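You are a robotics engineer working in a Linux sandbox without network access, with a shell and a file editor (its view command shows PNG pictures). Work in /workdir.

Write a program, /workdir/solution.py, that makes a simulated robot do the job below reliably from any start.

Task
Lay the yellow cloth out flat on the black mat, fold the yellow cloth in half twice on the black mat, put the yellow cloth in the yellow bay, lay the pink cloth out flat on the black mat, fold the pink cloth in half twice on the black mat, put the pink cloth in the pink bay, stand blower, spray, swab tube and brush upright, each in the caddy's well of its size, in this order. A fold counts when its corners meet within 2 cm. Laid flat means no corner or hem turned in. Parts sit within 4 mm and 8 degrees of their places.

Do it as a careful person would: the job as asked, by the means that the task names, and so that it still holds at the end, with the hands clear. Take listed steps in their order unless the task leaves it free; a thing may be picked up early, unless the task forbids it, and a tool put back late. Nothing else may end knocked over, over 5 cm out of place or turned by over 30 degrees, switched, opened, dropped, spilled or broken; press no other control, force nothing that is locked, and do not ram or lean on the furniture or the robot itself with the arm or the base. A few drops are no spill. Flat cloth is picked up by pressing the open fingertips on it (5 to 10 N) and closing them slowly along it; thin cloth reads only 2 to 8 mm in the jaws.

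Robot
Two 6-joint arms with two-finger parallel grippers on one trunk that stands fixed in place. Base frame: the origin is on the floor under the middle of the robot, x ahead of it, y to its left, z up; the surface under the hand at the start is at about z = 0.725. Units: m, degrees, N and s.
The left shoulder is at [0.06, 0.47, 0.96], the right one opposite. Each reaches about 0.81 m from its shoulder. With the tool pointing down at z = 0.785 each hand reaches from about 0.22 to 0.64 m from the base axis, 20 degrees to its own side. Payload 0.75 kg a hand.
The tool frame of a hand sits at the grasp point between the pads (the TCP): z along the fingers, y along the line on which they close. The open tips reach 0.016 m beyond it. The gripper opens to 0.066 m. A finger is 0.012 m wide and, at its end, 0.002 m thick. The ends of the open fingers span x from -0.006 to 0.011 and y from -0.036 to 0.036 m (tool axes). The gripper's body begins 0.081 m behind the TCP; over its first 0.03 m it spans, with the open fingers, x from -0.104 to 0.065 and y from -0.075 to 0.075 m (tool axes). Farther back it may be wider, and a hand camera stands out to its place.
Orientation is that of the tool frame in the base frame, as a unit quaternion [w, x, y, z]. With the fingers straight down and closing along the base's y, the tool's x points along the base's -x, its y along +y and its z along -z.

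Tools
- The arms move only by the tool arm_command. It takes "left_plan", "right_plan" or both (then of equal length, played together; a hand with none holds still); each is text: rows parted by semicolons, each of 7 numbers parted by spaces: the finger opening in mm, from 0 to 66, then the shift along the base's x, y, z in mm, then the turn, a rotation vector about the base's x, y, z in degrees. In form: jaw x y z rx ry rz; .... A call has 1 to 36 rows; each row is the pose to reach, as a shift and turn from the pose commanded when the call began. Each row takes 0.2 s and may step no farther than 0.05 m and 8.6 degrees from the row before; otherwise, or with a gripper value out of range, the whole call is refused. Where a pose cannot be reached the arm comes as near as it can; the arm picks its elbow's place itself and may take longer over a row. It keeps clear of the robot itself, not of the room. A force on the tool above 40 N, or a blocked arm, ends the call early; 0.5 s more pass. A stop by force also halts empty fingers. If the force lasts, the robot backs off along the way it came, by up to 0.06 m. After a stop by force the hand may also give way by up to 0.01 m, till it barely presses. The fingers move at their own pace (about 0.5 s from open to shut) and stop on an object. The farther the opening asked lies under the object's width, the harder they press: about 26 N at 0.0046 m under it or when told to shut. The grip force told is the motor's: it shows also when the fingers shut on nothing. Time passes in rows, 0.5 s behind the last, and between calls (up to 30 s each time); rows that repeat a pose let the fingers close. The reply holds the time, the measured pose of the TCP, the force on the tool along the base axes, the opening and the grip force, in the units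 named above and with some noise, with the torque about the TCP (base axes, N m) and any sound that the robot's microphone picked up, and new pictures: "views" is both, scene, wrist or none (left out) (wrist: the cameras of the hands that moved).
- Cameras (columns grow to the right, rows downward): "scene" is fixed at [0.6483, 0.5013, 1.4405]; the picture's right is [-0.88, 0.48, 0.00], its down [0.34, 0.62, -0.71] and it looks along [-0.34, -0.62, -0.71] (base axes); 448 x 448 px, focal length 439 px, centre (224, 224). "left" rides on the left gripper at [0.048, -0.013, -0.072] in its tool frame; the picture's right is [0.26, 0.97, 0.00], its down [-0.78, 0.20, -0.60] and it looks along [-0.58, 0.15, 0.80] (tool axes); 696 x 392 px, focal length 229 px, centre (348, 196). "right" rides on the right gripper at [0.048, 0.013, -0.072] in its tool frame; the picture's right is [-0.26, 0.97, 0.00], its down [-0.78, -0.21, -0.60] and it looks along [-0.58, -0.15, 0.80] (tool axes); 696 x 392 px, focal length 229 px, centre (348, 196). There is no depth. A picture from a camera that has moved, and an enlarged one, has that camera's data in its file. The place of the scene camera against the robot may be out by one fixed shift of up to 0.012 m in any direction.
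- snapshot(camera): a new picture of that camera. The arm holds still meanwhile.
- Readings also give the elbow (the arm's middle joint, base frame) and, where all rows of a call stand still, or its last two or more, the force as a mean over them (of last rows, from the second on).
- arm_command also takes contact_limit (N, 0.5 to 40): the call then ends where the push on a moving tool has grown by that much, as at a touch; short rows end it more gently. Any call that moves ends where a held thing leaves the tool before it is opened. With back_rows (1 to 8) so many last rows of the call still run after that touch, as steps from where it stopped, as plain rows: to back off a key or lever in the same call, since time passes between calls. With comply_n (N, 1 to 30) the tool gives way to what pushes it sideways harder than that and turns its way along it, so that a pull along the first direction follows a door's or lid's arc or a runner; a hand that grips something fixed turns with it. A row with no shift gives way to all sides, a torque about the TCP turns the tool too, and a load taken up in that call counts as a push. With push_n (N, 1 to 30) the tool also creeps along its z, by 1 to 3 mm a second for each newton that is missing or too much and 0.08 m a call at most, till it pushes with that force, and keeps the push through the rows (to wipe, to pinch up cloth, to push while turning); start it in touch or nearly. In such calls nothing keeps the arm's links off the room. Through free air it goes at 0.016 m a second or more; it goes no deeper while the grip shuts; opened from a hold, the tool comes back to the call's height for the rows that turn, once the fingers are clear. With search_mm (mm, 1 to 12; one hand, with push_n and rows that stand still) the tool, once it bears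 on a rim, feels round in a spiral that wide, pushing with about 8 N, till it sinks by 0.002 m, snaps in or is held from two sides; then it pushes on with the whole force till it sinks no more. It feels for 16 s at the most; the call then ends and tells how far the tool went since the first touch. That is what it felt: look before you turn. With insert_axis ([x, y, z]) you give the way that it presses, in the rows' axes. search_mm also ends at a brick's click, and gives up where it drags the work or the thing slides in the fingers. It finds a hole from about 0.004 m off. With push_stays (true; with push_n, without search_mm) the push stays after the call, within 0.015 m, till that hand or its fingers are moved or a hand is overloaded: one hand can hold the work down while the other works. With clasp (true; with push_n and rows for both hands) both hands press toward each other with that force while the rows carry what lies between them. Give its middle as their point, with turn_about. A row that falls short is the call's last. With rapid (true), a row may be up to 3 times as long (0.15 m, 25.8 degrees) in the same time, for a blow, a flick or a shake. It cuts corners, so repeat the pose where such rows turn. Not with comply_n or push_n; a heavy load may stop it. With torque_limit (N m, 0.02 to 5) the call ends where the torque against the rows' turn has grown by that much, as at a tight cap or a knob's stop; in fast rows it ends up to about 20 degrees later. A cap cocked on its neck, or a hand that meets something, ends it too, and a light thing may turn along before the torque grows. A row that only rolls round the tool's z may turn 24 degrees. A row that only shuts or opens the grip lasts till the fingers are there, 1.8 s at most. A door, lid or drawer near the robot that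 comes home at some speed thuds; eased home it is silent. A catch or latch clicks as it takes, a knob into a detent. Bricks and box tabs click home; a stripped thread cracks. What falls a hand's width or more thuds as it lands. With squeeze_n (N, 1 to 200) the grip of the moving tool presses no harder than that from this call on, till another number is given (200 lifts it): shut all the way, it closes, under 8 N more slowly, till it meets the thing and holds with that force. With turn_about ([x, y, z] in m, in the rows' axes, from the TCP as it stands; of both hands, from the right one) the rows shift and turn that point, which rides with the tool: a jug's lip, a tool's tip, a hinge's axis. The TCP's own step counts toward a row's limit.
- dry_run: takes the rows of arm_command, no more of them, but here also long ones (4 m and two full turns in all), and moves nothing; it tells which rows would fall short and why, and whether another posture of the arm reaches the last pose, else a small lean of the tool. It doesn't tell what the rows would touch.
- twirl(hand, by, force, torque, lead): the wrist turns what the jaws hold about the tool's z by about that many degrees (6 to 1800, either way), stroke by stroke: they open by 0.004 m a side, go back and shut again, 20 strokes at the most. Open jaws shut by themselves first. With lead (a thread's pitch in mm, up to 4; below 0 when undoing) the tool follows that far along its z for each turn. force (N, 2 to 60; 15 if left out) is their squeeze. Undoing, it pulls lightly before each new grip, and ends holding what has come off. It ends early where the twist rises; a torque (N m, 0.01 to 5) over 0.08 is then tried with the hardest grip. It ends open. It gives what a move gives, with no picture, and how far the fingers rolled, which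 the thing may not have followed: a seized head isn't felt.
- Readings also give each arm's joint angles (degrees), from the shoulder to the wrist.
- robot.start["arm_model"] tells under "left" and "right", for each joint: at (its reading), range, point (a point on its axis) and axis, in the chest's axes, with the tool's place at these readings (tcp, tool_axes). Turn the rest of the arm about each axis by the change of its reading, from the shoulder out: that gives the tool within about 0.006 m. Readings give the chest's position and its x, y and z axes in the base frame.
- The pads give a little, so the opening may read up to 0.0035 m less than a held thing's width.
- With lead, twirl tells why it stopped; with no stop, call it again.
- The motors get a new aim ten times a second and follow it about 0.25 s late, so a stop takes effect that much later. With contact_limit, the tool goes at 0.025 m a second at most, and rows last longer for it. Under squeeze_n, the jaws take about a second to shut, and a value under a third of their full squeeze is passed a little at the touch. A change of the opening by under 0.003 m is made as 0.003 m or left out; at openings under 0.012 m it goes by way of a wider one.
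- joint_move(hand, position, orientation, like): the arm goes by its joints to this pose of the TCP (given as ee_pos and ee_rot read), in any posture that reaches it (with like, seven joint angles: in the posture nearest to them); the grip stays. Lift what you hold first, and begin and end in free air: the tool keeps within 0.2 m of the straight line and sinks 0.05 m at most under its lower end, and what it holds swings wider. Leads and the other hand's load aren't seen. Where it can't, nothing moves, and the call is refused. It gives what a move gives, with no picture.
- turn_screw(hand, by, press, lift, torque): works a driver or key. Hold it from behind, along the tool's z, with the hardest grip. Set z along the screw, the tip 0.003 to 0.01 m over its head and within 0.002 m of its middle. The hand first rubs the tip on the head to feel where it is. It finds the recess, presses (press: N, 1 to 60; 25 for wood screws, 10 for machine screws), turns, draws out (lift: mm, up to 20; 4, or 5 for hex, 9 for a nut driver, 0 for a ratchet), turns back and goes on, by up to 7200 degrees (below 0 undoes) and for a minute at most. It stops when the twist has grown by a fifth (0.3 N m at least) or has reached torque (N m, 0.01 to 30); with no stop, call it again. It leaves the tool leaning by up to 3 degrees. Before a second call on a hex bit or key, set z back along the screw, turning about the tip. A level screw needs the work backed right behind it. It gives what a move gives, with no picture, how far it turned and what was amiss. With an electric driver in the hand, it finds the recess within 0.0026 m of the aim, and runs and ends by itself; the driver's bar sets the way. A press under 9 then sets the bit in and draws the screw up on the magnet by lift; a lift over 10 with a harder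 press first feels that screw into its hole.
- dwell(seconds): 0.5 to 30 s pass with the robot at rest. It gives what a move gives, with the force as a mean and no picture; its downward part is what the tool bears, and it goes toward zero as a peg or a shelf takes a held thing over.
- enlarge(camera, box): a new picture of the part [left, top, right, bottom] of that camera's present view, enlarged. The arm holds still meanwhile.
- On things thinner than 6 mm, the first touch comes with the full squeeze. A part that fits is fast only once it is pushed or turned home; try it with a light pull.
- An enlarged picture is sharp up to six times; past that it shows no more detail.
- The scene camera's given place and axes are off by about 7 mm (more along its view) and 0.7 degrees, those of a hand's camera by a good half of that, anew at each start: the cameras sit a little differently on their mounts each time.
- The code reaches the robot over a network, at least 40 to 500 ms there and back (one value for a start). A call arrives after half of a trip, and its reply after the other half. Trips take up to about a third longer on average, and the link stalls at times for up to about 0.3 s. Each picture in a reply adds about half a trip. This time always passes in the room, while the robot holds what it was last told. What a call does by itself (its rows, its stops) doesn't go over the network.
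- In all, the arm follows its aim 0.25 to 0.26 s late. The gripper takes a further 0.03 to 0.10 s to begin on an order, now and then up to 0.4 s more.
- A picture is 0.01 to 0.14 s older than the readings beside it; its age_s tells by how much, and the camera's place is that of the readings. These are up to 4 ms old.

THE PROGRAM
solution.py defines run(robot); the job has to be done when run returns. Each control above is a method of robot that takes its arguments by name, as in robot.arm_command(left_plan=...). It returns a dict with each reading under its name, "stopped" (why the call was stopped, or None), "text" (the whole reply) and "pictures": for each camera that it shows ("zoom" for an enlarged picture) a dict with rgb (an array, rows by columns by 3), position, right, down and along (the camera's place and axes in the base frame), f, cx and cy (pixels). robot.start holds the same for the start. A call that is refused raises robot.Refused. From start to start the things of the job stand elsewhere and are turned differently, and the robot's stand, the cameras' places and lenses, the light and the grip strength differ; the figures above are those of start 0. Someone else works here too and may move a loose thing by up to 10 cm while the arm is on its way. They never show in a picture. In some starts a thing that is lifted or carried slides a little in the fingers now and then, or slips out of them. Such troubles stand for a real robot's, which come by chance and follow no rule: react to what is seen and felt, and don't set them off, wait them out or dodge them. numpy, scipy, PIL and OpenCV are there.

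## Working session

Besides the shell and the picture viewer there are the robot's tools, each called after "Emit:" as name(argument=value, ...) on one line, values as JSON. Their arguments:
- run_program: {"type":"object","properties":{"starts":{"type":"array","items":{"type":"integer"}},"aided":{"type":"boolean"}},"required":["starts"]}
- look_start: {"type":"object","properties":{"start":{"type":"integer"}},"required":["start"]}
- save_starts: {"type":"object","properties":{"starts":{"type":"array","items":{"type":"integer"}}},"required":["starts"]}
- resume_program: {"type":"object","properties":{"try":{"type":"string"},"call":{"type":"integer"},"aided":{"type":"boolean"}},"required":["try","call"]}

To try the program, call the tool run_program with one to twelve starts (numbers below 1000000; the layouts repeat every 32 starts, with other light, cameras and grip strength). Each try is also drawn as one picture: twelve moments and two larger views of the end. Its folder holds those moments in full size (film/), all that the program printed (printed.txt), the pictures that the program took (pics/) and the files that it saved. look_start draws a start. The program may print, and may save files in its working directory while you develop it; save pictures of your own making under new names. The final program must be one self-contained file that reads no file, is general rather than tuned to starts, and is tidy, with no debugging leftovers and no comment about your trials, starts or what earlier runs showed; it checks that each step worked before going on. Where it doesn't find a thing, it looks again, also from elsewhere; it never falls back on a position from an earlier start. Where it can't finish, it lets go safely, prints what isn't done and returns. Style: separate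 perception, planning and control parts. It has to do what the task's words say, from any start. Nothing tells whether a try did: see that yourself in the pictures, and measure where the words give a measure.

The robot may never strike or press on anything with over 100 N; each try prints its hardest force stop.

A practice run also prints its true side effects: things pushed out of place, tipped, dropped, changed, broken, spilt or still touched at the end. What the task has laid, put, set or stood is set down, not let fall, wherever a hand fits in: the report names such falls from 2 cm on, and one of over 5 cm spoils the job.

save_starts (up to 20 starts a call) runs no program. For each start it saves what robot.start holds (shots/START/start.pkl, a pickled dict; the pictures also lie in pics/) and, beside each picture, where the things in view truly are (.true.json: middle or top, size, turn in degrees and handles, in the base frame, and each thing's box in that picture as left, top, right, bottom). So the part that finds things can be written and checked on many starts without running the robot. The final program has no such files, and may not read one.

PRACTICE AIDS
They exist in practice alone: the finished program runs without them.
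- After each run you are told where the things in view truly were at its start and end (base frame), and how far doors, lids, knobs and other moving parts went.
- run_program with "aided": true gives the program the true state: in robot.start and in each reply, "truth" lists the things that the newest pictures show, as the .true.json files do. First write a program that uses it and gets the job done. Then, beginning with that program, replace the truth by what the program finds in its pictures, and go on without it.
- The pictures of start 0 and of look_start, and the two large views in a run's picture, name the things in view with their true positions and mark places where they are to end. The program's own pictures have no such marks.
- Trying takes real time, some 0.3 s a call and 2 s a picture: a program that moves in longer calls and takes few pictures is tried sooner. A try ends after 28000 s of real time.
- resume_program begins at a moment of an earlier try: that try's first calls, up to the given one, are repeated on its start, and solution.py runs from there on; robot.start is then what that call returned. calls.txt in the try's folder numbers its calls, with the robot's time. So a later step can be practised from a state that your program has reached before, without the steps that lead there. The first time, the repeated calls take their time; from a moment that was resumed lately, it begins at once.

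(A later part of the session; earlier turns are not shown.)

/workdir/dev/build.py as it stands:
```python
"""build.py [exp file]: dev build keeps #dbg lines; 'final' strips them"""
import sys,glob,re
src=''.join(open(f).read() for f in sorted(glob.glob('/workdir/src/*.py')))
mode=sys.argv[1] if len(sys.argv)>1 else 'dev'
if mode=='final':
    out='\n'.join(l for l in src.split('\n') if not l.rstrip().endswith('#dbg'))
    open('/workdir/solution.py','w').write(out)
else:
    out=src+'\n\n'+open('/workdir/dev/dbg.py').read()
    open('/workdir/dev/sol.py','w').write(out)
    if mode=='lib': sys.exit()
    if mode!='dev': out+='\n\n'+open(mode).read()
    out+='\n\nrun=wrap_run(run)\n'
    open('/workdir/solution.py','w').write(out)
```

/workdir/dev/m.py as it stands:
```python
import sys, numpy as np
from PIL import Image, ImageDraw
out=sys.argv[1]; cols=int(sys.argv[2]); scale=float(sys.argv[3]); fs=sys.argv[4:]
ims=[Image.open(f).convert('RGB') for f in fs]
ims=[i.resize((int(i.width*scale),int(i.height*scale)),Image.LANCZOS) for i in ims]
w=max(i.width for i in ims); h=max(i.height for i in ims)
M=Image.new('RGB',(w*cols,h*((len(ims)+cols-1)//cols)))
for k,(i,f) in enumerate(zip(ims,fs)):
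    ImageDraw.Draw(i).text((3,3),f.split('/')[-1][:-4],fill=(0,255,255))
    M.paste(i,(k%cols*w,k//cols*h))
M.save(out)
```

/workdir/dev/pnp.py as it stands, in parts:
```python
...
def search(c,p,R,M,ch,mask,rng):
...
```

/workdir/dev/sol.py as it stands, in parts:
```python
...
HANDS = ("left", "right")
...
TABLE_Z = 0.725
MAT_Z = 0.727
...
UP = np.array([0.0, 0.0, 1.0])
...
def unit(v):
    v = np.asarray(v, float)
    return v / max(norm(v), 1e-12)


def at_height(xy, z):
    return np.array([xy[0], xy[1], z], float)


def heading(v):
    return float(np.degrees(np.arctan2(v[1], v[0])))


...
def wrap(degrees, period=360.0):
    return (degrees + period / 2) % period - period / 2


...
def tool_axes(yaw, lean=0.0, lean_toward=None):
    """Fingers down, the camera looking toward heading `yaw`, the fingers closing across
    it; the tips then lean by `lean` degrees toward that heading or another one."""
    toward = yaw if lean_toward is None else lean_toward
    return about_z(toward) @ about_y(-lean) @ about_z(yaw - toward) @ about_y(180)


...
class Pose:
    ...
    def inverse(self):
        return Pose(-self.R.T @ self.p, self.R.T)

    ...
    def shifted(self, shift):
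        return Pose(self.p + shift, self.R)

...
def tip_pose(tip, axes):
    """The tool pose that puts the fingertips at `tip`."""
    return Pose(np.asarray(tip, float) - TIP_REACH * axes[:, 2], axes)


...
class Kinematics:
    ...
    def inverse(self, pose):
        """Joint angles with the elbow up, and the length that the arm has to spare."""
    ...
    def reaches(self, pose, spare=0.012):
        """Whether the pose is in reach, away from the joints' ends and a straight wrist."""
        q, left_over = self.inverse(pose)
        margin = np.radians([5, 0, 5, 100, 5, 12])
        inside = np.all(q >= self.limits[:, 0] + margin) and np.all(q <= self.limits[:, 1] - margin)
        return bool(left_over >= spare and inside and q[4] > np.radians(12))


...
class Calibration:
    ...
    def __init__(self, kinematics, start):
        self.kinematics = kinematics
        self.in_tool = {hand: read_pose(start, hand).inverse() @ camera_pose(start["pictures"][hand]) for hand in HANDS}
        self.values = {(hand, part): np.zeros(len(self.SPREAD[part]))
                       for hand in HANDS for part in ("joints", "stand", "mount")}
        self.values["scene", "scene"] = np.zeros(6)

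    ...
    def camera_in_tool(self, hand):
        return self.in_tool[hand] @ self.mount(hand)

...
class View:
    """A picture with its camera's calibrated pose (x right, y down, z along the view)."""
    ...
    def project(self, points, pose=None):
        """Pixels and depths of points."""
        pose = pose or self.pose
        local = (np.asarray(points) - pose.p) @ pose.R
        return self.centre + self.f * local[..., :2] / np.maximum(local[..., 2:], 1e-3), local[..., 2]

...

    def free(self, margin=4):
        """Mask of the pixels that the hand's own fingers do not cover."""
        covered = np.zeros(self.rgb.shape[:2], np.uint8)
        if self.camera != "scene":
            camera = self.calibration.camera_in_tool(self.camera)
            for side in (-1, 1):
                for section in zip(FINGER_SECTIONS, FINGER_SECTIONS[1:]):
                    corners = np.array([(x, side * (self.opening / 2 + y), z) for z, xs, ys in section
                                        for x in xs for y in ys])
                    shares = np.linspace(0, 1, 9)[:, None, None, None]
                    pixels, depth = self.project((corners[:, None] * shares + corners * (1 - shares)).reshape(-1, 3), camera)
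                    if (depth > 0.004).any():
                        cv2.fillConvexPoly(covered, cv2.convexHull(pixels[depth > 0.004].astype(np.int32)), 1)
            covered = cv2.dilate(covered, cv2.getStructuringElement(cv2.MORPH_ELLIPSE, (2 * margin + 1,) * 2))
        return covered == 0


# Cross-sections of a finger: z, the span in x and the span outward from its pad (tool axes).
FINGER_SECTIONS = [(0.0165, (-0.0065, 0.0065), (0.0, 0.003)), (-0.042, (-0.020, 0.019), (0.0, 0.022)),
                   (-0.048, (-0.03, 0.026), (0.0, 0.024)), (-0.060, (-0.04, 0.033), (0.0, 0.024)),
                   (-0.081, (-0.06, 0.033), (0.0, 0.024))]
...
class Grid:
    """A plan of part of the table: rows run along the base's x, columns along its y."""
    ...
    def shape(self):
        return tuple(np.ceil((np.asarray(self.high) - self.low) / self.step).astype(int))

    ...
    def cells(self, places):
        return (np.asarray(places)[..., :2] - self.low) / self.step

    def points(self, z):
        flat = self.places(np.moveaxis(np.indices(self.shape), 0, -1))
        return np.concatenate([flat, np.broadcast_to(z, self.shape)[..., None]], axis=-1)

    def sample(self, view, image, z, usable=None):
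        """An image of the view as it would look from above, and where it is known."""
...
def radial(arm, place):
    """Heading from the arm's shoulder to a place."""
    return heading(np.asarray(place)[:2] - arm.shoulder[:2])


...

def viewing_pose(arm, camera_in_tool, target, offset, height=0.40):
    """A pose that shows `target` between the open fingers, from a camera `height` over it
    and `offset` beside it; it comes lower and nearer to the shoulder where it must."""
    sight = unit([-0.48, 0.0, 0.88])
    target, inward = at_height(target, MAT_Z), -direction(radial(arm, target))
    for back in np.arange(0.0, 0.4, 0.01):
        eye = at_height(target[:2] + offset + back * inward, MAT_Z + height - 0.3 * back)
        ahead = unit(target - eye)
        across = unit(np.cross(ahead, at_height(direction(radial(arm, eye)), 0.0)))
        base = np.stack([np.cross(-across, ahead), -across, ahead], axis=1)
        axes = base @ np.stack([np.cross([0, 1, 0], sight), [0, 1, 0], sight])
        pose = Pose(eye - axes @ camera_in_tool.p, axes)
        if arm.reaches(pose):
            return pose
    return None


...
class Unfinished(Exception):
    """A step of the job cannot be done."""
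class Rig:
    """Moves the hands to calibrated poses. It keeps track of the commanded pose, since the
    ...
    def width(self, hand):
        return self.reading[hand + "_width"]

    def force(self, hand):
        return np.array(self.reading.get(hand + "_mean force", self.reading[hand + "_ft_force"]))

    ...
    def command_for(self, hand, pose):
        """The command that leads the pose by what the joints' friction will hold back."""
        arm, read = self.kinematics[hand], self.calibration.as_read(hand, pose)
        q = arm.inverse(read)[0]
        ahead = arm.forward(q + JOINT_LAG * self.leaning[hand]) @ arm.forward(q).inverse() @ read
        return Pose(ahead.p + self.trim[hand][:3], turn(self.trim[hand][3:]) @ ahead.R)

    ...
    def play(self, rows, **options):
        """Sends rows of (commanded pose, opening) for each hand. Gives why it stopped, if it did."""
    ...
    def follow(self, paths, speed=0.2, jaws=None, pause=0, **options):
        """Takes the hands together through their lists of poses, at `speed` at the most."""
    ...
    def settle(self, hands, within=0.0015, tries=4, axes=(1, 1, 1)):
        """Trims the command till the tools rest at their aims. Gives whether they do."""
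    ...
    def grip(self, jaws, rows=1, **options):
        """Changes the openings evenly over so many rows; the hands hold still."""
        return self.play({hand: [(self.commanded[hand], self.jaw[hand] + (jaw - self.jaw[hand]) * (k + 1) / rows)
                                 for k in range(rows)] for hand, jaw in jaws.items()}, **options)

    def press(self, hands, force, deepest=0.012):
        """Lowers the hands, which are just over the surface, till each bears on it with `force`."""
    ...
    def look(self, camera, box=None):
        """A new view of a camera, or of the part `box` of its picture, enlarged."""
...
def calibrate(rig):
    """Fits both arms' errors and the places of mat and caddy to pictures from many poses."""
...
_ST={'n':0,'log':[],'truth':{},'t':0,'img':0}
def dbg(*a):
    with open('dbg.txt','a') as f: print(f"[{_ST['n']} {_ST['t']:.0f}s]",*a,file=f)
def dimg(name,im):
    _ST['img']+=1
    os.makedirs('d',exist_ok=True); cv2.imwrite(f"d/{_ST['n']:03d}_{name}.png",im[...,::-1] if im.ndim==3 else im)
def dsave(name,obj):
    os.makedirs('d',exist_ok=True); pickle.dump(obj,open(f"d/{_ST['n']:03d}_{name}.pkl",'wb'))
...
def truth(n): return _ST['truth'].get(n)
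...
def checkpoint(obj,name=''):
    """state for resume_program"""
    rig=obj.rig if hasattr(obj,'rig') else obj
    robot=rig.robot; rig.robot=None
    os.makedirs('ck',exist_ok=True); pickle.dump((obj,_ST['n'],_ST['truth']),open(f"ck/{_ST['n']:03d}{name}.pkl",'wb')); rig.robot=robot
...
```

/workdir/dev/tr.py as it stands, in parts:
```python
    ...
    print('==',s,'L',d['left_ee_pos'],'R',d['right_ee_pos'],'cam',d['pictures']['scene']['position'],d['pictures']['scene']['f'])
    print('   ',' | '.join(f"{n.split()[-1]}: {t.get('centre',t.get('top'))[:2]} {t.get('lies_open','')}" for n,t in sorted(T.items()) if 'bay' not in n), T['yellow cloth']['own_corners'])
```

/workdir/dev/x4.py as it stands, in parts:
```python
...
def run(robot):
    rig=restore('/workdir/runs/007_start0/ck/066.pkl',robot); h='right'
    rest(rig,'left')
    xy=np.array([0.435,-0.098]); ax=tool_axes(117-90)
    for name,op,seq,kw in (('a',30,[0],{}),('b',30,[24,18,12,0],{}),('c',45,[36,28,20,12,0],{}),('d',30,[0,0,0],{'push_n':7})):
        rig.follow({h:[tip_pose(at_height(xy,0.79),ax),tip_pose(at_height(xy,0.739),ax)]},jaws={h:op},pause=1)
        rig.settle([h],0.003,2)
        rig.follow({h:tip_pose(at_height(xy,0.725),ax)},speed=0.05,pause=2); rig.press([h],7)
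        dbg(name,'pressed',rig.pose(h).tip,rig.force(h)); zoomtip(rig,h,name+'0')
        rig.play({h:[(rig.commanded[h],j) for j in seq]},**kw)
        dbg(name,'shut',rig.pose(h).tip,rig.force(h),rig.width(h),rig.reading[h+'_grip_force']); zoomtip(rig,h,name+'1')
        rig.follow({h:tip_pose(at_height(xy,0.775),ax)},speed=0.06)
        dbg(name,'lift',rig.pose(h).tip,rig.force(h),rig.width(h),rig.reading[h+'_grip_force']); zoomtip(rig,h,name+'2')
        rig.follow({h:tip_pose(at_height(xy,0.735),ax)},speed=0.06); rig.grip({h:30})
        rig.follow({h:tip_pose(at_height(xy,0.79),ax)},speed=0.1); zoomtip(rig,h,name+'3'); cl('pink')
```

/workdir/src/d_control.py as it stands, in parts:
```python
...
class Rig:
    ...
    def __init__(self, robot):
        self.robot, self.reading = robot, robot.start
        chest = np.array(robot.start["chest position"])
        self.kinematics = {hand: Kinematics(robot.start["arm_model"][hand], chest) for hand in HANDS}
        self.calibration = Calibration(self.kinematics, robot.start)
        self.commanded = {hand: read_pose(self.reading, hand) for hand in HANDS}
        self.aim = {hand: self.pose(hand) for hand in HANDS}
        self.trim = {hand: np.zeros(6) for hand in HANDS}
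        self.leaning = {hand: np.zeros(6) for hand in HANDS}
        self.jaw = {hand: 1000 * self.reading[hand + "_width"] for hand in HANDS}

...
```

View /workdir/view/a.png

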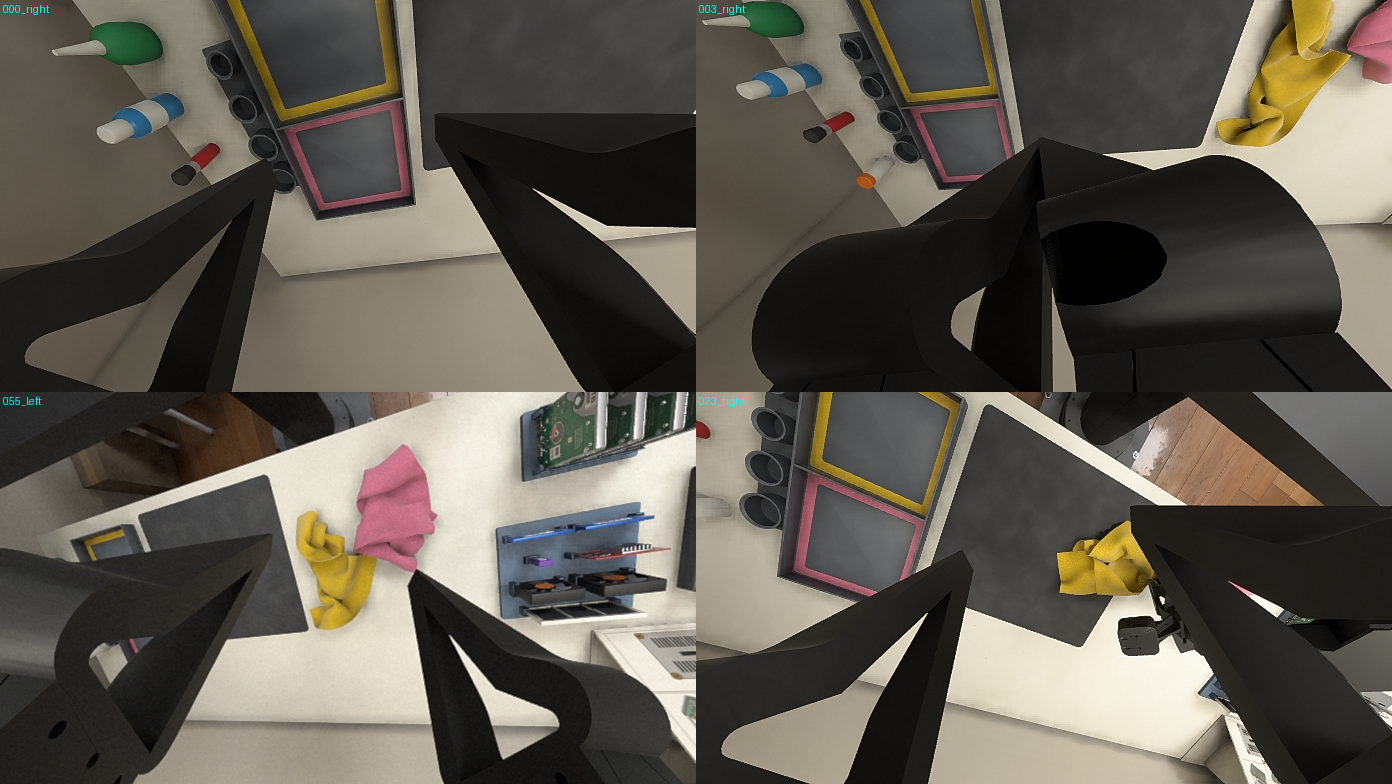

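```bash
cd /workdir; python3 - <<'E'
import re
p='src/b_perception.py'; s=open(p).read()
old=s[s.index('    def free(self, margin=4):'):s.index('# Cross-sections of a finger')]
new='''    def free(self, margin=4):
        """Mask of the pixels that the hand's own fingers do not cover."""
        covered = np.zeros(self.rgb.shape[:2], np.uint8)
        if self.camera != "scene":
            camera = self.calibration.camera_in_tool(self.camera)
            for side in (-1, 1):
                for section in zip(FINGER_SECTIONS, FINGER_SECTIONS[1:]):
                    corners = np.array([(x, side * (self.opening / 2 + y), z) for z, xs, ys in section
                                        for x in xs for y in ys])
                    shares = np.linspace(0, 1, 9)[:, None, None, None]
                    pixels, depth = self.project((corners[:, None] * shares + corners * (1 - shares)).reshape(-1, 3), camera)
                    if (depth > 0.004).any():
                        cv2.fillConvexPoly(covered, cv2.convexHull(pixels[depth > 0.004].astype(np.int32)), 1)
            covered = cv2.dilate(covered, cv2.getStructuringElement(cv2.MORPH_ELLIPSE, (2 * margin + 1,) * 2))
        return covered == 0


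'''
assert old==new
p='src/c_planning.py'; s=open(p).read()
s=s[:s.index('def viewing_pose')]+'''def viewing_pose(arm, sample, points, heights=(0.48, 0.42, 0.36, 0.30)):
    """The pose whose camera sees most of the points past the open fingers, and most
    squarely from above. `sample` is any view of that camera with open fingers."""
    free, camera = sample.free(8), sample.calibration.camera_in_tool(sample.camera)
    free[:6] = free[-6:] = free[:, :6] = free[:, -6:] = False
    middle, size = points.mean(axis=0), np.array(free.shape[::-1]) - 1
    outward, found = radial(arm, middle), []
    sights = [np.append((np.array([column, row]) - sample.centre) / sample.f, 1.0)
              for column in (250, 300, 350, 400, 450) for row in (60, 90, 120, 160)]
    for yaw, lean in itertools.product(range(-60, 61, 20), range(-10, 41, 10)):
        axes = tool_axes(outward + yaw, lean, outward)
        for sight, height in itertools.product(sights, heights):
            ray = unit(axes @ camera.R @ sight)
            if ray[2] < -0.6:
                eye = Pose(middle + ray * height / ray[2], axes @ camera.R)
                columns, rows = np.clip(sample.project(points, eye)[0], 0, size).astype(int).T
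                merit = 4 * free[rows, columns].mean() - np.arccos(-ray[2]) - 0.001 * abs(yaw) - 0.2 * height
                found.append((merit, eye))
    for _, eye in sorted(found, key=lambda entry: -entry[0]):
        if arm.reaches(eye @ camera.inverse()):
            return eye @ camera.inverse()
    raise Unfinished("no pose was found from which to look")


def hanging_pose(arm, tip, yaw):
    """The fingertips at `tip`, leaning outward no more than it takes to get there."""
    for lean in range(0, 81, 2):
        pose = tip_pose(tip, tool_axes(yaw, lean, radial(arm, tip)))
        if arm.inverse(pose)[1] >= 0.015:
            break
    return pose


def pinching_poses(arm, tip, closing):
    """Poses in reach with both fingertips on the surface at `tip`, closing along the
    heading `closing`; the handiest first."""
    found = []
    for yaw in (closing + 90, closing - 90):
        twist = abs(wrap(yaw - radial(arm, tip)))
        for lean in range(0, 41, 2):
            pose = tip_pose(tip, tool_axes(yaw, lean if twist < 90 else -0.7 * lean))
            if arm.reaches(pose) and arm.reaches(pose.shifted(0.03 * UP)):
                found.append((lean + 0.1 * twist, pose))
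                break
    return sorted(found, key=lambda entry: entry[0])
'''
open(p,'w').write(s)
E
cat > dev/xlib.py <<'E'
def variant():
    m=__import__('re').search(r'start(\d+)',os.getcwd()); dbg('cwd',os.getcwd())
    if m: return int(m.group(1))%100
    for k in range(100):
        try: os.mkdir(f'/workdir/dev/locks/{k}'); dbg('variant',k); return k
        except FileExistsError: pass
def begin(robot):
    rig=Rig(robot); rig.samples={h:View(robot.start['pictures'][h],h,rig.calibration,robot.start) for h in HANDS}
    calibrate(rig); checkpoint(rig,'cal'); return rig
def mm(v): return np.round(np.array(v)*1000,1).tolist()
def state(rig,hs,name): dbg(name,{h:(mm(rig.pose(h).tip),rig.force(h).round(1).tolist(),mm(rig.width(h)),rig.reading[h+'_grip_force']) for h in hs})
def pinch(rig,poses,opening=30,force=7):
    hs=list(poses)
    rig.follow({h:[Pose(at_height(rig.aim[h].p,max(rig.aim[h].p[2],0.84)),rig.aim[h].R),p.shifted(0.07*UP),p.shifted(0.012*UP)] for h,p in poses.items()},jaws={h:opening for h in hs},pause=1)
    rig.settle(hs,0.003,2)
    rig.follow({h:p.shifted(-0.002*UP) for h,p in poses.items()},speed=0.05,pause=2)
    rig.press(hs,force); state(rig,hs,'pressed')
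    rig.play({h:[(rig.commanded[h],j) for j in list(np.arange(opening-7,11,-7.))+[0]] for h in hs}); state(rig,hs,'shut')
def cl(name=None):
    name=name or _ST.get('cloth','yellow'); t=truth(name+' cloth'); dbg(name,t['own_corners'],t['lies_open'],t['top_z']); return np.array(t['own_corners'])
def shot(rig,name,c=(0.45,0.0,0.8),half=110):
    v=rig.__dict__.get('_sv') or rig.look('scene'); rig._sv=v
    u=v.project(np.array(c))[0]; u=np.clip(u,half,448-half)
    z=rig.look('scene',[u[0]-half,u[1]-half,u[0]+half,u[1]+half]); dimg(name,z.rgb); return z
def survey(rig,centre,half=0.2,name='s',h='right',cover=0.16):
    centre=np.array(centre)[:2]
    pts=np.array([at_height(centre+cover*np.array([a,b]),MAT_Z) for a in np.linspace(-1,1,7) for b in np.linspace(-1,1,7)])
    P=viewing_pose(rig.kinematics[h],rig.samples[h],pts)
    rig.follow({h:[Pose(at_height(rig.aim[h].p,max(rig.aim[h].p[2],0.85)),rig.aim[h].R),P]},jaws={h:66},pause=2)
    g=Grid(centre-half,centre+half,0.001)
    v=rig.look(h); u=v.project(g.points(MAT_Z)[::20,::20])[0].reshape(-1,2); lo=np.clip(u.min(0),0,[696,392]); hi=np.clip(u.max(0),0,[696,392])
    z=rig.look(h,[*lo,*hi]); im,k=g.sample(z,z.rgb,MAT_Z+0.002); im[~k]//=3; im=im.copy()
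    t=truth(_ST.get('cloth','yellow')+' cloth')
    if t:
        for i,c in enumerate(t['own_corners']):
            u=g.cells(c)[::-1].astype(int); cv2.circle(im,tuple(map(int,u)),3,(0,255,0),1); cv2.putText(im,str(i),tuple(map(int,u+4)),0,0.4,(0,255,255),1)
    dimg(name,im); dsave(name,([(v,z)],dict(_ST['truth']))); return z
def yaw_of(p): return heading(np.cross(p.R[:,1],UP))
def path(rig,ways,**k):
    """ways: hand -> list of (x,y,z,yaw)"""
    return rig.follow({h:[hanging_pose(rig.kinematics[h],np.array(w[:3],float),w[3]) for w in W] for h,W in ways.items()},**k)
def seg(a,b,n): a,b=np.array(a,float),np.array(b,float); return [a+(b-a)*(k+1)/n for k in range(n)]
def here(rig,h): return np.array([*rig.aim[h].tip,yaw_of(rig.aim[h])])
def rapid(rig,ways):
    rows={}
    for h,W in ways.items():
        P=[hanging_pose(rig.kinematics[h],np.array(w[:3],float),w[3]) if not isinstance(w,Pose) else w for w in W]
        rows[h]=[(rig.command_for(h,p),rig.jaw[h]) for p in P]; rig.aim[h]=P[-1]
    return rig.play(rows,rapid=True)
def let_go(rig,hs,opening=30):
    rig.grip({h:opening for h in hs},1)
    rig.follow({h:[rig.aim[h].shifted(0.03*UP),rig.aim[h].shifted(0.08*UP)] for h in hs},speed=0.1)
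E
cat > dev/x6.py <<'E'
exec(open('/workdir/dev/xlib.py').read())
def run(robot):
    V=variant()
    rig=begin(robot); L=rig.kinematics['left']
    survey(rig,(0.46,0.13),h='left',name='init'); c=cl()
    off=c[2,:2]-[0.557,0.076]
    tip=at_height(c[2,:2]+[0.012,0.012],TABLE_Z)
    pinch(rig,{'left':pinching_poses(L,tip,radial(L,tip)+90)[0][1]},opening=30)
    a=here(rig,'left')
    path(rig,{'left':[a+[0,0,0.04,0]]},speed=0.08); state(rig,['left'],'lifted')
    top=np.array([0.40+off[0],0.11+off[1],1.10,-35])
    path(rig,{'left':seg(a+[0,0,0.04,0],top,4)},speed=0.2,pause=4); state(rig,['left'],'top')
    shot(rig,'hang',at_height(top,0.93),130); cl()
    k=V%6
    if k in(1,4):   # vertical shake
        rapid(rig,{'left':[top-[0,0,0.1,0],top-[0,0,0.1,0],top,top]*2+[top]*3})
    if k in(2,5):   # sideways shake
        d=np.array([0.04,0.04,0,0]); rapid(rig,{'left':[top+d,top-d,top+d,top-d,top+d,top-d]+[top]*5})
    if k%3: shot(rig,'shaken',at_height(top,0.93),130); cl(); state(rig,['left'],'shaken')
    s=np.array([0.32+off[0],0.0,1.08,-10]); e=np.array([0.62+off[0],0.12+off[1],0.745,-10])
    path(rig,{'left':seg(top,s,2)},pause=3)
    if k<3: path(rig,{'left':seg(s,e,8)},speed=0.2)
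    else: rapid(rig,{'left':seg(s,e,4)+[e]*2})
    state(rig,['left'],'laid'); let_go(rig,['left']); 
    survey(rig,(0.47+off[0],0.06),h='left',name='laid'); cl(); checkpoint(rig)
E
mkdir -p dev/locks; python3 dev/build.py dev/x6.py
cat > dev/t3.py <<'E'
import sys,pickle,time; sys.path.insert(0,'/workdir/dev')
from sol import *
s=pickle.load(open('/workdir/shots/0/start.pkl','rb'))
class R: start=s
rig=Rig(R)
for h,c in (('right',(0.45,-0.1)),('right',(0.45,0.05)),('left',(0.46,0.13)),('left',(0.45,-0.05))):
    sm=View(s['pictures'][h],h,rig.calibration,s)
    pts=np.array([at_height(np.array(c)+0.16*np.array([a,b]),MAT_Z) for a in np.linspace(-1,1,7) for b in np.linspace(-1,1,7)])
    t=time.time(); P=viewing_pose(rig.kinematics[h],sm,pts); cam=P@rig.calibration.camera_in_tool(h)
    u=sm.project(pts,cam)[0]; f=sm.free(); uu=np.clip(u,0,[695,391]).astype(int)
    print(h,c,cam.p,P.R[:,2],f[uu[:,1],uu[:,0]].mean(),u.min(0),u.max(0),time.time()-t)
E
python3 dev/t3.py
```

```text
right (0.45, -0.1) [ 0.3119 -0.1808  1.207 ] [ 0.  0. -1.] 0.9795918367346939 [254.1771 -21.3515] [462.4595 201.2596] 0.1699512004852295
right (0.45, 0.05) [ 0.2373 -0.0778  1.207 ] [ 0.1042  0.1389 -0.9848] 1.0 [268.8398   2.7615] [451.3912 184.1445] 0.14529013633728027
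left (0.46, 0.13) [0.301  0.1408 1.207 ] [ 0. -0. -1.] 0.9795918367346939 [249.3149  13.7886] [438.141  188.2735] 0.14542436599731445
left (0.45, -0.05) [0.2353 0.068  1.207 ] [ 0.1042 -0.1389 -0.9848] 1.0 [248.983    2.1231] [431.027  184.3547] 0.14229822158813477
```

Emit:
run_program(starts=[100,101,102,103,104,105], aided=true)

```text
start 100: the program crashed; ended at 0 s after 1 calls; force stops 0; side effects: none; picture: runs/010_start100/film.png
truly, at the start (base frame, m): yellow cloth middle [0.483, 0.14, 0.74], its own corners [[0.381, 0.099, 0.726], [0.451, 0.147, 0.726], [0.557, 0.076, 0.727], [0.478, 0.23, 0.727]], 29% lying open; black mat top [0.45, -0.1, 0.727], turned -90.0 degrees; yellow bay top [0.396, -0.37, 0.729], turned -90.0 degrees; pink cloth middle [0.42, 0.263, 0.741], its own corners [[0.429, 0.337, 0.726], [0.504, 0.282, 0.726], [0.403, 0.32, 0.729], [0.329, 0.294, 0.726]], 27% lying open; pink bay top [0.564, -0.37, 0.729], turned -90.0 degrees; air blower middle [0.316, -0.568, 0.777], turned 101.0 degrees; screen spray middle [0.408, -0.573, 0.777], turned 87.0 degrees; swab tube middle [0.505, -0.566, 0.764], turned 52.0 degrees; dusting brush middle [0.576, -0.544, 0.769], turned -102.0 degrees; cleaning caddy middle [0.48, -0.396, 0.739], turned -90.0 degrees
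truly, at the end (base frame, m): yellow cloth middle [0.483, 0.14, 0.74], its own corners [[0.381, 0.099, 0.726], [0.451, 0.147, 0.726], [0.557, 0.076, 0.727], [0.478, 0.23, 0.727]], 29% lying open; black mat top [0.45, -0.1, 0.727], turned -90.0 degrees; yellow bay top [0.396, -0.37, 0.729], turned -90.0 degrees; pink cloth middle [0.42, 0.263, 0.741], its own corners [[0.429, 0.337, 0.726], [0.504, 0.282, 0.726], [0.403, 0.32, 0.729], [0.329, 0.294, 0.726]], 27% lying open; pink bay top [0.564, -0.37, 0.729], turned -90.0 degrees; air blower middle [0.316, -0.568, 0.777], turned 101.0 degrees; screen spray middle [0.408, -0.573, 0.777], turned 87.0 degrees; swab tube middle [0.505, -0.566, 0.764], turned 52.0 degrees; dusting brush middle [0.576, -0.544, 0.769], turned -102.0 degrees; cleaning caddy middle [0.48, -0.396, 0.739], turned -90.0 degrees
Traceback (most recent call last):
  File "solution.py", line 759, in run
    try: f(Tap(robot))
         ~^^^^^^^^^^^^
  File "solution.py", line 770, in run
    rig=begin(robot); L=rig.kinematics['left']
  File "<string>", line 9, in begin
  File "solution.py", line 688, in calibrate
    rest(rig, "left")
    ~~~~^^^^^^^^^^^^^
  File "solution.py", line 665, in rest
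    rig.follow({hand: REST[hand] for hand in hands})
    ~~~~~~~~~~^^^^^^^^^^^^^^^^^^^^^^^^^^^^^^^^^^^^^^
  File "solution.py", line 611, in follow
    return self.play(rows, **options)
           ~~~~~~~~~^^^^^^^^^^^^^^^^^
  File "solution.py", line 581, in play
    self.reading = self.robot.arm_command(**plans, **options)
                   ~~~~~~~~~~~~~~~~~~~~~~^^^^^^^^^^^^^^^^^^^^
  File "solution.py", line 731, in g
    try: r=f(**k)
           ~^^^^^
Refused: 66.1 is not a number from 0 to 66

start 101: the program ran to its end; ended at 94 s after 63 calls; force stops 0; side effects: none; picture: runs/010_start101/film.png
truly, at the start (base frame, m): yellow cloth middle [0.483, 0.14, 0.74], its own corners [[0.381, 0.099, 0.726], [0.451, 0.147, 0.726], [0.557, 0.076, 0.727], [0.478, 0.23, 0.727]], 29% lying open; black mat top [0.45, -0.1, 0.727], turned -90.0 degrees; yellow bay top [0.396, -0.37, 0.729], turned -90.0 degrees; pink cloth middle [0.42, 0.263, 0.741], its own corners [[0.429, 0.337, 0.726], [0.504, 0.282, 0.726], [0.403, 0.32, 0.729], [0.329, 0.294, 0.726]], 27% lying open; pink bay top [0.564, -0.37, 0.729], turned -90.0 degrees; air blower middle [0.338, -0.562, 0.777], turned -101.0 degrees; screen spray middle [0.689, -0.55, 0.777], turned -173.0 degrees; swab tube middle [0.424, -0.583, 0.764], turned -47.0 degrees; dusting brush middle [0.569, -0.572, 0.769], turned -64.0 degrees; cleaning caddy middle [0.48, -0.396, 0.739], turned -90.0 degrees
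truly, at the end (base frame, m): yellow cloth middle [0.485, 0.137, 0.739], its own corners [[0.381, 0.096, 0.727], [0.451, 0.147, 0.727], [0.561, 0.069, 0.726], [0.499, 0.238, 0.727]], 32% lying open; black mat top [0.45, -0.1, 0.727], turned -90.0 degrees; yellow bay top [0.396, -0.37, 0.729], turned -90.0 degrees; pink cloth middle [0.42, 0.263, 0.741], its own corners [[0.429, 0.337, 0.726], [0.504, 0.282, 0.726], [0.403, 0.32, 0.729], [0.329, 0.294, 0.726]], 27% lying open; pink bay top [0.564, -0.37, 0.729], turned -90.0 degrees; air blower middle [0.338, -0.562, 0.777], turned -101.0 degrees; screen spray middle [0.689, -0.55, 0.777], turned -173.0 degrees; swab tube middle [0.424, -0.583, 0.764], turned -47.0 degrees; dusting brush middle [0.569, -0.572, 0.769], turned -64.0 degrees; cleaning caddy middle [0.48, -0.396, 0.739], turned -90.0 degrees

start 102: the program ran to its end; ended at 91 s after 62 calls; force stops 0; side effects: none; picture: runs/010_start102/film.png
truly, at the start (base frame, m): yellow cloth middle [0.483, 0.14, 0.74], its own corners [[0.381, 0.099, 0.726], [0.451, 0.147, 0.726], [0.557, 0.076, 0.727], [0.478, 0.23, 0.727]], 29% lying open; black mat top [0.45, -0.1, 0.727], turned -90.0 degrees; yellow bay top [0.396, -0.37, 0.729], turned -90.0 degrees; pink cloth middle [0.42, 0.264, 0.741], its own corners [[0.429, 0.337, 0.726], [0.504, 0.282, 0.726], [0.403, 0.32, 0.729], [0.329, 0.294, 0.726]], 27% lying open; pink bay top [0.564, -0.37, 0.729], turned -90.0 degrees; air blower middle [0.478, -0.556, 0.777], turned 17.0 degrees; screen spray middle [0.333, -0.579, 0.777], turned 79.0 degrees; swab tube middle [0.284, -0.59, 0.764], turned -89.0 degrees; dusting brush middle [0.423, -0.568, 0.769], turned -57.0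 degrees; cleaning caddy middle [0.48, -0.395, 0.739], turned -90.0 degrees
truly, at the end (base frame, m): yellow cloth middle [0.486, 0.136, 0.738], its own corners [[0.381, 0.096, 0.727], [0.451, 0.147, 0.727], [0.549, 0.067, 0.726], [0.518, 0.241, 0.728]], 32% lying open; black mat top [0.45, -0.1, 0.727], turned -90.0 degrees; yellow bay top [0.396, -0.37, 0.729], turned -90.0 degrees; pink cloth middle [0.42, 0.264, 0.741], its own corners [[0.429, 0.337, 0.726], [0.504, 0.282, 0.726], [0.403, 0.32, 0.729], [0.329, 0.294, 0.726]], 27% lying open; pink bay top [0.564, -0.37, 0.729], turned -90.0 degrees; air blower middle [0.478, -0.556, 0.777], turned 17.0 degrees; screen spray middle [0.333, -0.579, 0.777], turned 79.0 degrees; swab tube middle [0.284, -0.59, 0.764], turned -89.0 degrees; dusting brush middle [0.423, -0.568, 0.769], turned -57.0 degrees; cleaning caddy middle [0.48, -0.395, 0.739], turned -90.0 degrees

start 103: the program crashed; ended at 0 s after 1 calls; force stops 0; side effects: none; picture: runs/010_start103/film.png
truly, at the start (base frame, m): yellow cloth middle [0.433, 0.14, 0.74], its own corners [[0.331, 0.099, 0.726], [0.401, 0.147, 0.726], [0.507, 0.076, 0.727], [0.428, 0.23, 0.727]], 29% lying open; black mat top [0.4, -0.1, 0.727], turned -90.0 degrees; yellow bay top [0.346, -0.37, 0.729], turned -90.0 degrees; pink cloth middle [0.37, 0.264, 0.741], its own corners [[0.379, 0.337, 0.726], [0.454, 0.282, 0.726], [0.353, 0.32, 0.729], [0.279, 0.294, 0.726]], 27% lying open; pink bay top [0.514, -0.37, 0.729], turned -90.0 degrees; air blower middle [0.264, -0.557, 0.777], turned -145.0 degrees; screen spray middle [0.36, -0.562, 0.777], turned 160.0 degrees; swab tube middle [0.445, -0.564, 0.764], turned 55.0 degrees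; dusting brush middle [0.517, -0.583, 0.769], turned -94.0 degrees; cleaning caddy middle [0.43, -0.395, 0.739], turned -90.0 degrees
truly, at the end (base frame, m): yellow cloth middle [0.433, 0.14, 0.74], its own corners [[0.331, 0.099, 0.726], [0.401, 0.147, 0.726], [0.507, 0.076, 0.727], [0.428, 0.23, 0.727]], 29% lying open; black mat top [0.4, -0.1, 0.727], turned -90.0 degrees; yellow bay top [0.346, -0.37, 0.729], turned -90.0 degrees; pink cloth middle [0.37, 0.264, 0.741], its own corners [[0.379, 0.337, 0.726], [0.454, 0.282, 0.726], [0.353, 0.32, 0.729], [0.279, 0.294, 0.726]], 27% lying open; pink bay top [0.514, -0.37, 0.729], turned -90.0 degrees; air blower middle [0.264, -0.557, 0.777], turned -145.0 degrees; screen spray middle [0.36, -0.562, 0.777], turned 160.0 degrees; swab tube middle [0.445, -0.564, 0.764], turned 55.0 degrees; dusting brush middle [0.517, -0.583, 0.769], turned -94.0 degrees; cleaning caddy middle [0.43, -0.395, 0.739], turned -90.0 degrees
Traceback (most recent call last):
  File "solution.py", line 759, in run
    try: f(Tap(robot))
         ~^^^^^^^^^^^^
  File "solution.py", line 770, in run
    rig=begin(robot); L=rig.kinematics['left']
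  File "<string>", line 9, in begin
  File "solution.py", line 688, in calibrate
    rest(rig, "left")
    ~~~~^^^^^^^^^^^^^
  File "solution.py", line 665, in rest
    rig.follow({hand: REST[hand] for hand in hands})
    ~~~~~~~~~~^^^^^^^^^^^^^^^^^^^^^^^^^^^^^^^^^^^^^^
  File "solution.py", line 611, in follow
    return self.play(rows, **options)
           ~~~~~~~~~^^^^^^^^^^^^^^^^^
  File "solution.py", line 581, in play
    self.reading = self.robot.arm_command(**plans, **options)
                   ~~~~~~~~~~~~~~~~~~~~~~^^^^^^^^^^^^^^^^^^^^
  File "solution.py", line 731, in g
    try: r=f(**k)
           ~^^^^^
Refused: 66.1 is not a number from 0 to 66

start 104: the program crashed; ended at 0 s after 1 calls; force stops 0; side effects: none; picture: runs/010_start104/film.png
truly, at the start (base frame, m): yellow cloth middle [0.483, 0.14, 0.74], its own corners [[0.381, 0.099, 0.726], [0.451, 0.147, 0.726], [0.557, 0.076, 0.727], [0.478, 0.23, 0.727]], 29% lying open; black mat top [0.45, -0.1, 0.727], turned -90.0 degrees; yellow bay top [0.396, -0.37, 0.729], turned -90.0 degrees; pink cloth middle [0.42, 0.263, 0.741], its own corners [[0.429, 0.337, 0.726], [0.504, 0.282, 0.726], [0.403, 0.32, 0.729], [0.329, 0.294, 0.726]], 27% lying open; pink bay top [0.564, -0.37, 0.729], turned -90.0 degrees; air blower middle [0.301, -0.55, 0.777], turned -26.0 degrees; screen spray middle [0.397, -0.565, 0.777], turned 86.0 degrees; swab tube middle [0.486, -0.576, 0.764], turned -156.0 degrees; dusting brush middle [0.591, -0.569, 0.769], turned -117.0 degrees; cleaning caddy middle [0.48, -0.396, 0.739], turned -90.0 degrees
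truly, at the end (base frame, m): yellow cloth middle [0.483, 0.14, 0.74], its own corners [[0.381, 0.099, 0.726], [0.451, 0.147, 0.726], [0.557, 0.076, 0.727], [0.478, 0.23, 0.727]], 29% lying open; black mat top [0.45, -0.1, 0.727], turned -90.0 degrees; yellow bay top [0.396, -0.37, 0.729], turned -90.0 degrees; pink cloth middle [0.42, 0.263, 0.741], its own corners [[0.429, 0.337, 0.726], [0.504, 0.282, 0.726], [0.403, 0.32, 0.729], [0.329, 0.294, 0.726]], 27% lying open; pink bay top [0.564, -0.37, 0.729], turned -90.0 degrees; air blower middle [0.301, -0.55, 0.777], turned -26.0 degrees; screen spray middle [0.397, -0.565, 0.777], turned 86.0 degrees; swab tube middle [0.486, -0.576, 0.764], turned -156.0 degrees; dusting brush middle [0.591, -0.569, 0.769], turned -117.0 degrees; cleaning caddy middle [0.48, -0.396, 0.739], turned -90.0 degrees
Traceback (most recent call last):
  File "solution.py", line 759, in run
    try: f(Tap(robot))
         ~^^^^^^^^^^^^
  File "solution.py", line 770, in run
    rig=begin(robot); L=rig.kinematics['left']
  File "<string>", line 9, in begin
  File "solution.py", line 688, in calibrate
    rest(rig, "left")
    ~~~~^^^^^^^^^^^^^
  File "solution.py", line 665, in rest
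    rig.follow({hand: REST[hand] for hand in hands})
    ~~~~~~~~~~^^^^^^^^^^^^^^^^^^^^^^^^^^^^^^^^^^^^^^
  File "solution.py", line 611, in follow
    return self.play(rows, **options)
           ~~~~~~~~~^^^^^^^^^^^^^^^^^
  File "solution.py", line 581, in play
    self.reading = self.robot.arm_command(**plans, **options)
                   ~~~~~~~~~~~~~~~~~~~~~~^^^^^^^^^^^^^^^^^^^^
  File "solution.py", line 731, in g
    try: r=f(**k)
           ~^^^^^
Refused: 66.1 is not a number from 0 to 66

start 105: the program ran to its end; ended at 91 s after 64 calls; force stops 0; side effects: none; picture: runs/010_start105/film.png
truly, at the start (base frame, m): yellow cloth middle [0.483, 0.14, 0.74], its own corners [[0.381, 0.099, 0.726], [0.451, 0.147, 0.726], [0.557, 0.076, 0.727], [0.478, 0.23, 0.727]], 29% lying open; black mat top [0.45, -0.1, 0.727], turned -90.0 degrees; yellow bay top [0.396, -0.37, 0.729], turned -90.0 degrees; pink cloth middle [0.42, 0.263, 0.741], its own corners [[0.429, 0.337, 0.726], [0.504, 0.282, 0.726], [0.403, 0.32, 0.729], [0.329, 0.294, 0.726]], 27% lying open; pink bay top [0.564, -0.37, 0.729], turned -90.0 degrees; air blower middle [0.419, -0.57, 0.777], turned 112.0 degrees; screen spray middle [0.324, -0.563, 0.777], turned 31.0 degrees; swab tube middle [0.695, -0.516, 0.764], turned -17.0 degrees; dusting brush middle [0.491, -0.55, 0.769], turned -118.0 degrees; cleaning caddy middle [0.48, -0.396, 0.739], turned -90.0 degrees
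truly, at the end (base frame, m): yellow cloth middle [0.486, 0.136, 0.739], its own corners [[0.381, 0.096, 0.727], [0.451, 0.147, 0.727], [0.55, 0.068, 0.726], [0.509, 0.239, 0.728]], 32% lying open; black mat top [0.45, -0.1, 0.727], turned -90.0 degrees; yellow bay top [0.396, -0.37, 0.729], turned -90.0 degrees; pink cloth middle [0.42, 0.263, 0.741], its own corners [[0.429, 0.337, 0.726], [0.504, 0.282, 0.726], [0.403, 0.32, 0.729], [0.329, 0.294, 0.726]], 27% lying open; pink bay top [0.564, -0.37, 0.729], turned -90.0 degrees; air blower middle [0.419, -0.57, 0.777], turned 112.0 degrees; screen spray middle [0.324, -0.563, 0.777], turned 31.0 degrees; swab tube middle [0.695, -0.516, 0.764], turned -17.0 degrees; dusting brush middle [0.491, -0.55, 0.769], turned -118.0 degrees; cleaning caddy middle [0.48, -0.396, 0.739], turned -90.0 degrees
```

```bash
cd /workdir; sed -i 's/self.jaw = {hand: 1000 \* self.reading\[hand + "_width"\] for hand in HANDS}/self.jaw = {hand: min(1000 * self.reading[hand + "_width"], FULL_OPEN) for hand in HANDS}/' src/d_control.py; for r in runs/010_start10[125]; do echo $r; cut -c1-220 $r/dbg.txt | grep -v 'mat \|caddy '; done; python3 dev/m.py view/a.png 4 1 runs/010_start101/d/*.png runs/010_start102/d/*.png
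```

```text
runs/010_start101
[0 0s] cwd /workdir/runs/010_start101
[41 50s] left 686 [array([-1.7, -0.4,  0.1,  3.3,  1.6,  2.5]), array([ 1.1, -1.4, -3. , -3. ,  3.3, -0.1]), array([ 0.2,  0.8, -1.4]), array([452.9, -96.8,  13.6]), array([ 486. , -366.1,   14.4])]
[41 50s] right 966 [array([ 0.7,  0.5, -0.5, -0.1, -1.9, -1.7]), array([ 3.9,  0.4,  4.1, -1. , -2.2, -3.7]), array([-0.2, -0.9,  2.4]), array([452.9, -96.8,  13.6]), array([ 486. , -366.1,   14.4])]
[44 58s] yellow [[0.381, 0.099, 0.726], [0.451, 0.147, 0.726], [0.557, 0.076, 0.727], [0.478, 0.23, 0.727]] 0.29 0.776
[49 66s] pressed {'left': ([573.0, 87.9, 729.9], [-3.2, 3.2, 5.8], 30.0, 0.1)}
[50 73s] shut {'left': ([574.0, 86.5, 730.1], [-2.6, 2.9, 5.4], 0.0, 12.6)}
[51 74s] lifted {'left': ([568.2, 90.0, 753.9], [0.1, 0.3, -1.7], 0.0, 12.3)}
[52 78s] top {'left': ([408.2, 105.8, 1116.6], [-0.9, 1.2, -1.0], 0.0, 12.8)}
[54 78s] yellow [[0.381, 0.096, 0.727], [0.451, 0.147, 0.727], [0.561, 0.069, 0.726], [0.499, 0.238, 0.727]] 0.32 0.776
[56 82s] yellow [[0.381, 0.096, 0.727], [0.451, 0.147, 0.727], [0.561, 0.069, 0.726], [0.499, 0.238, 0.727]] 0.32 0.776
[56 82s] shaken {'left': ([404.8, 105.2, 1112.7], [-3.0, 3.5, -2.2], 0.0, 12.1)}
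[58 88s] laid {'left': ([617.8, 118.6, 746.0], [1.4, 0.2, 0.1], 0.0, 12.1)}
[63 94s] yellow [[0.381, 0.096, 0.727], [0.451, 0.147, 0.727], [0.561, 0.069, 0.726], [0.499, 0.238, 0.727]] 0.32 0.776
[63 94s] real time 128 cpu 10
runs/010_start102
[0 0s] cwd /workdir/runs/010_start102
[41 53s] left 688 [array([-0.8, -0.4,  0.1,  2.5,  1.9, -0.3]), array([-2.5, -2.7,  2.4,  2. ,  3.2,  3.4]), array([-0.1,  1.1, -2. ]), array([443.9, -99.8,   2.8]), array([ 474.8, -369.6,    3.1])]
[41 53s] right 1040 [array([-0.9,  0.5, -0.5,  3.2,  1.9, -2.1]), array([ 1.4,  2.3, -9.5,  4.3,  2.1,  0.3]), array([ 0. , -1.2,  2.6]), array([443.9, -99.8,   2.8]), array([ 474.8, -369.6,    3.1])]
[44 60s] yellow [[0.381, 0.099, 0.726], [0.451, 0.147, 0.726], [0.557, 0.076, 0.727], [0.478, 0.23, 0.727]] 0.29 0.776
[48 68s] pressed {'left': ([569.8, 85.5, 729.9], [-5.0, 3.8, 7.2], 30.0, 0.0)}
[49 70s] shut {'left': ([571.6, 84.6, 730.1], [-2.1, 2.2, 5.8], 0.0, 15.8)}
[50 72s] lifted {'left': ([565.1, 86.3, 752.7], [-0.7, 0.3, -2.3], 0.0, 16.1)}
[51 75s] top {'left': ([406.0, 101.7, 1102.3], [1.3, -1.6, 0.9], 0.0, 16.1)}
[53 75s] yellow [[0.381, 0.096, 0.727], [0.451, 0.147, 0.727], [0.549, 0.067, 0.726], [0.518, 0.241, 0.728]] 0.32 0.776
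[55 79s] yellow [[0.381, 0.096, 0.727], [0.451, 0.147, 0.727], [0.549, 0.067, 0.726], [0.518, 0.241, 0.728]] 0.32 0.776
[55 79s] shaken {'left': ([406.3, 100.6, 1100.8], [3.0, -3.6, 1.8], 0.0, 16.1)}
[57 85s] laid {'left': ([616.6, 117.8, 742.1], [0.1, -0.5, 1.0], 0.0, 15.1)}
[62 91s] yellow [[0.381, 0.096, 0.727], [0.451, 0.147, 0.727], [0.549, 0.067, 0.726], [0.518, 0.241, 0.728]] 0.32 0.776
[62 91s] real time 115 cpu 10
runs/010_start105
[0 0s] cwd /workdir/runs/010_start105
[41 49s] left 639 [array([-0.8, -0.2,  0. ,  2.3,  0.1, -1.4]), array([ 1.9, -0.2,  3.2,  1.3, -6.7, -3.9]), array([-0. , -0. , -1.4]), array([ 450.7, -101. ,    0.9]), array([ 480.4, -370.8,    1. ])]
[41 49s] right 986 [array([-0.1,  0.2, -0. ,  0.4, -0.6,  0. ]), array([ 0.4,  0.7,  1.9, -2.6, -5.7, -4.6]), array([ 0. , -0. ,  1.9]), array([ 450.7, -101. ,    0.9]), array([ 480.4, -370.8,    1. ])]
[44 57s] yellow [[0.381, 0.099, 0.726], [0.451, 0.147, 0.726], [0.557, 0.076, 0.727], [0.478, 0.23, 0.727]] 0.29 0.776
[50 66s] pressed {'left': ([571.5, 85.9, 730.1], [-3.8, 3.5, 6.2], 30.0, 0.1)}
[51 73s] shut {'left': ([572.4, 85.8, 729.1], [-0.9, 1.8, 5.7], 0.0, 26.0)}
[52 74s] lifted {'left': ([567.5, 88.6, 752.7], [-0.5, 0.6, -1.0], 0.0, 25.5)}
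[53 78s] top {'left': ([404.6, 102.8, 1110.0], [-1.2, 1.5, -1.4], 0.0, 25.7)}
[55 78s] yellow [[0.381, 0.096, 0.727], [0.451, 0.147, 0.727], [0.55, 0.068, 0.726], [0.509, 0.239, 0.728]] 0.32 0.776
[57 81s] yellow [[0.381, 0.096, 0.727], [0.451, 0.147, 0.727], [0.55, 0.068, 0.726], [0.509, 0.239, 0.728]] 0.32 0.776
[57 81s] shaken {'left': ([405.7, 104.5, 1121.9], [-1.5, 1.5, -0.6], 0.0, 25.5)}
[59 85s] laid {'left': ([622.7, 113.8, 752.3], [0.7, -0.2, -0.0], 0.0, 25.9)}
[64 91s] yellow [[0.381, 0.096, 0.727], [0.451, 0.147, 0.727], [0.55, 0.068, 0.726], [0.509, 0.239, 0.728]] 0.32 0.776
[64 91s] real time 119 cpu 9
```

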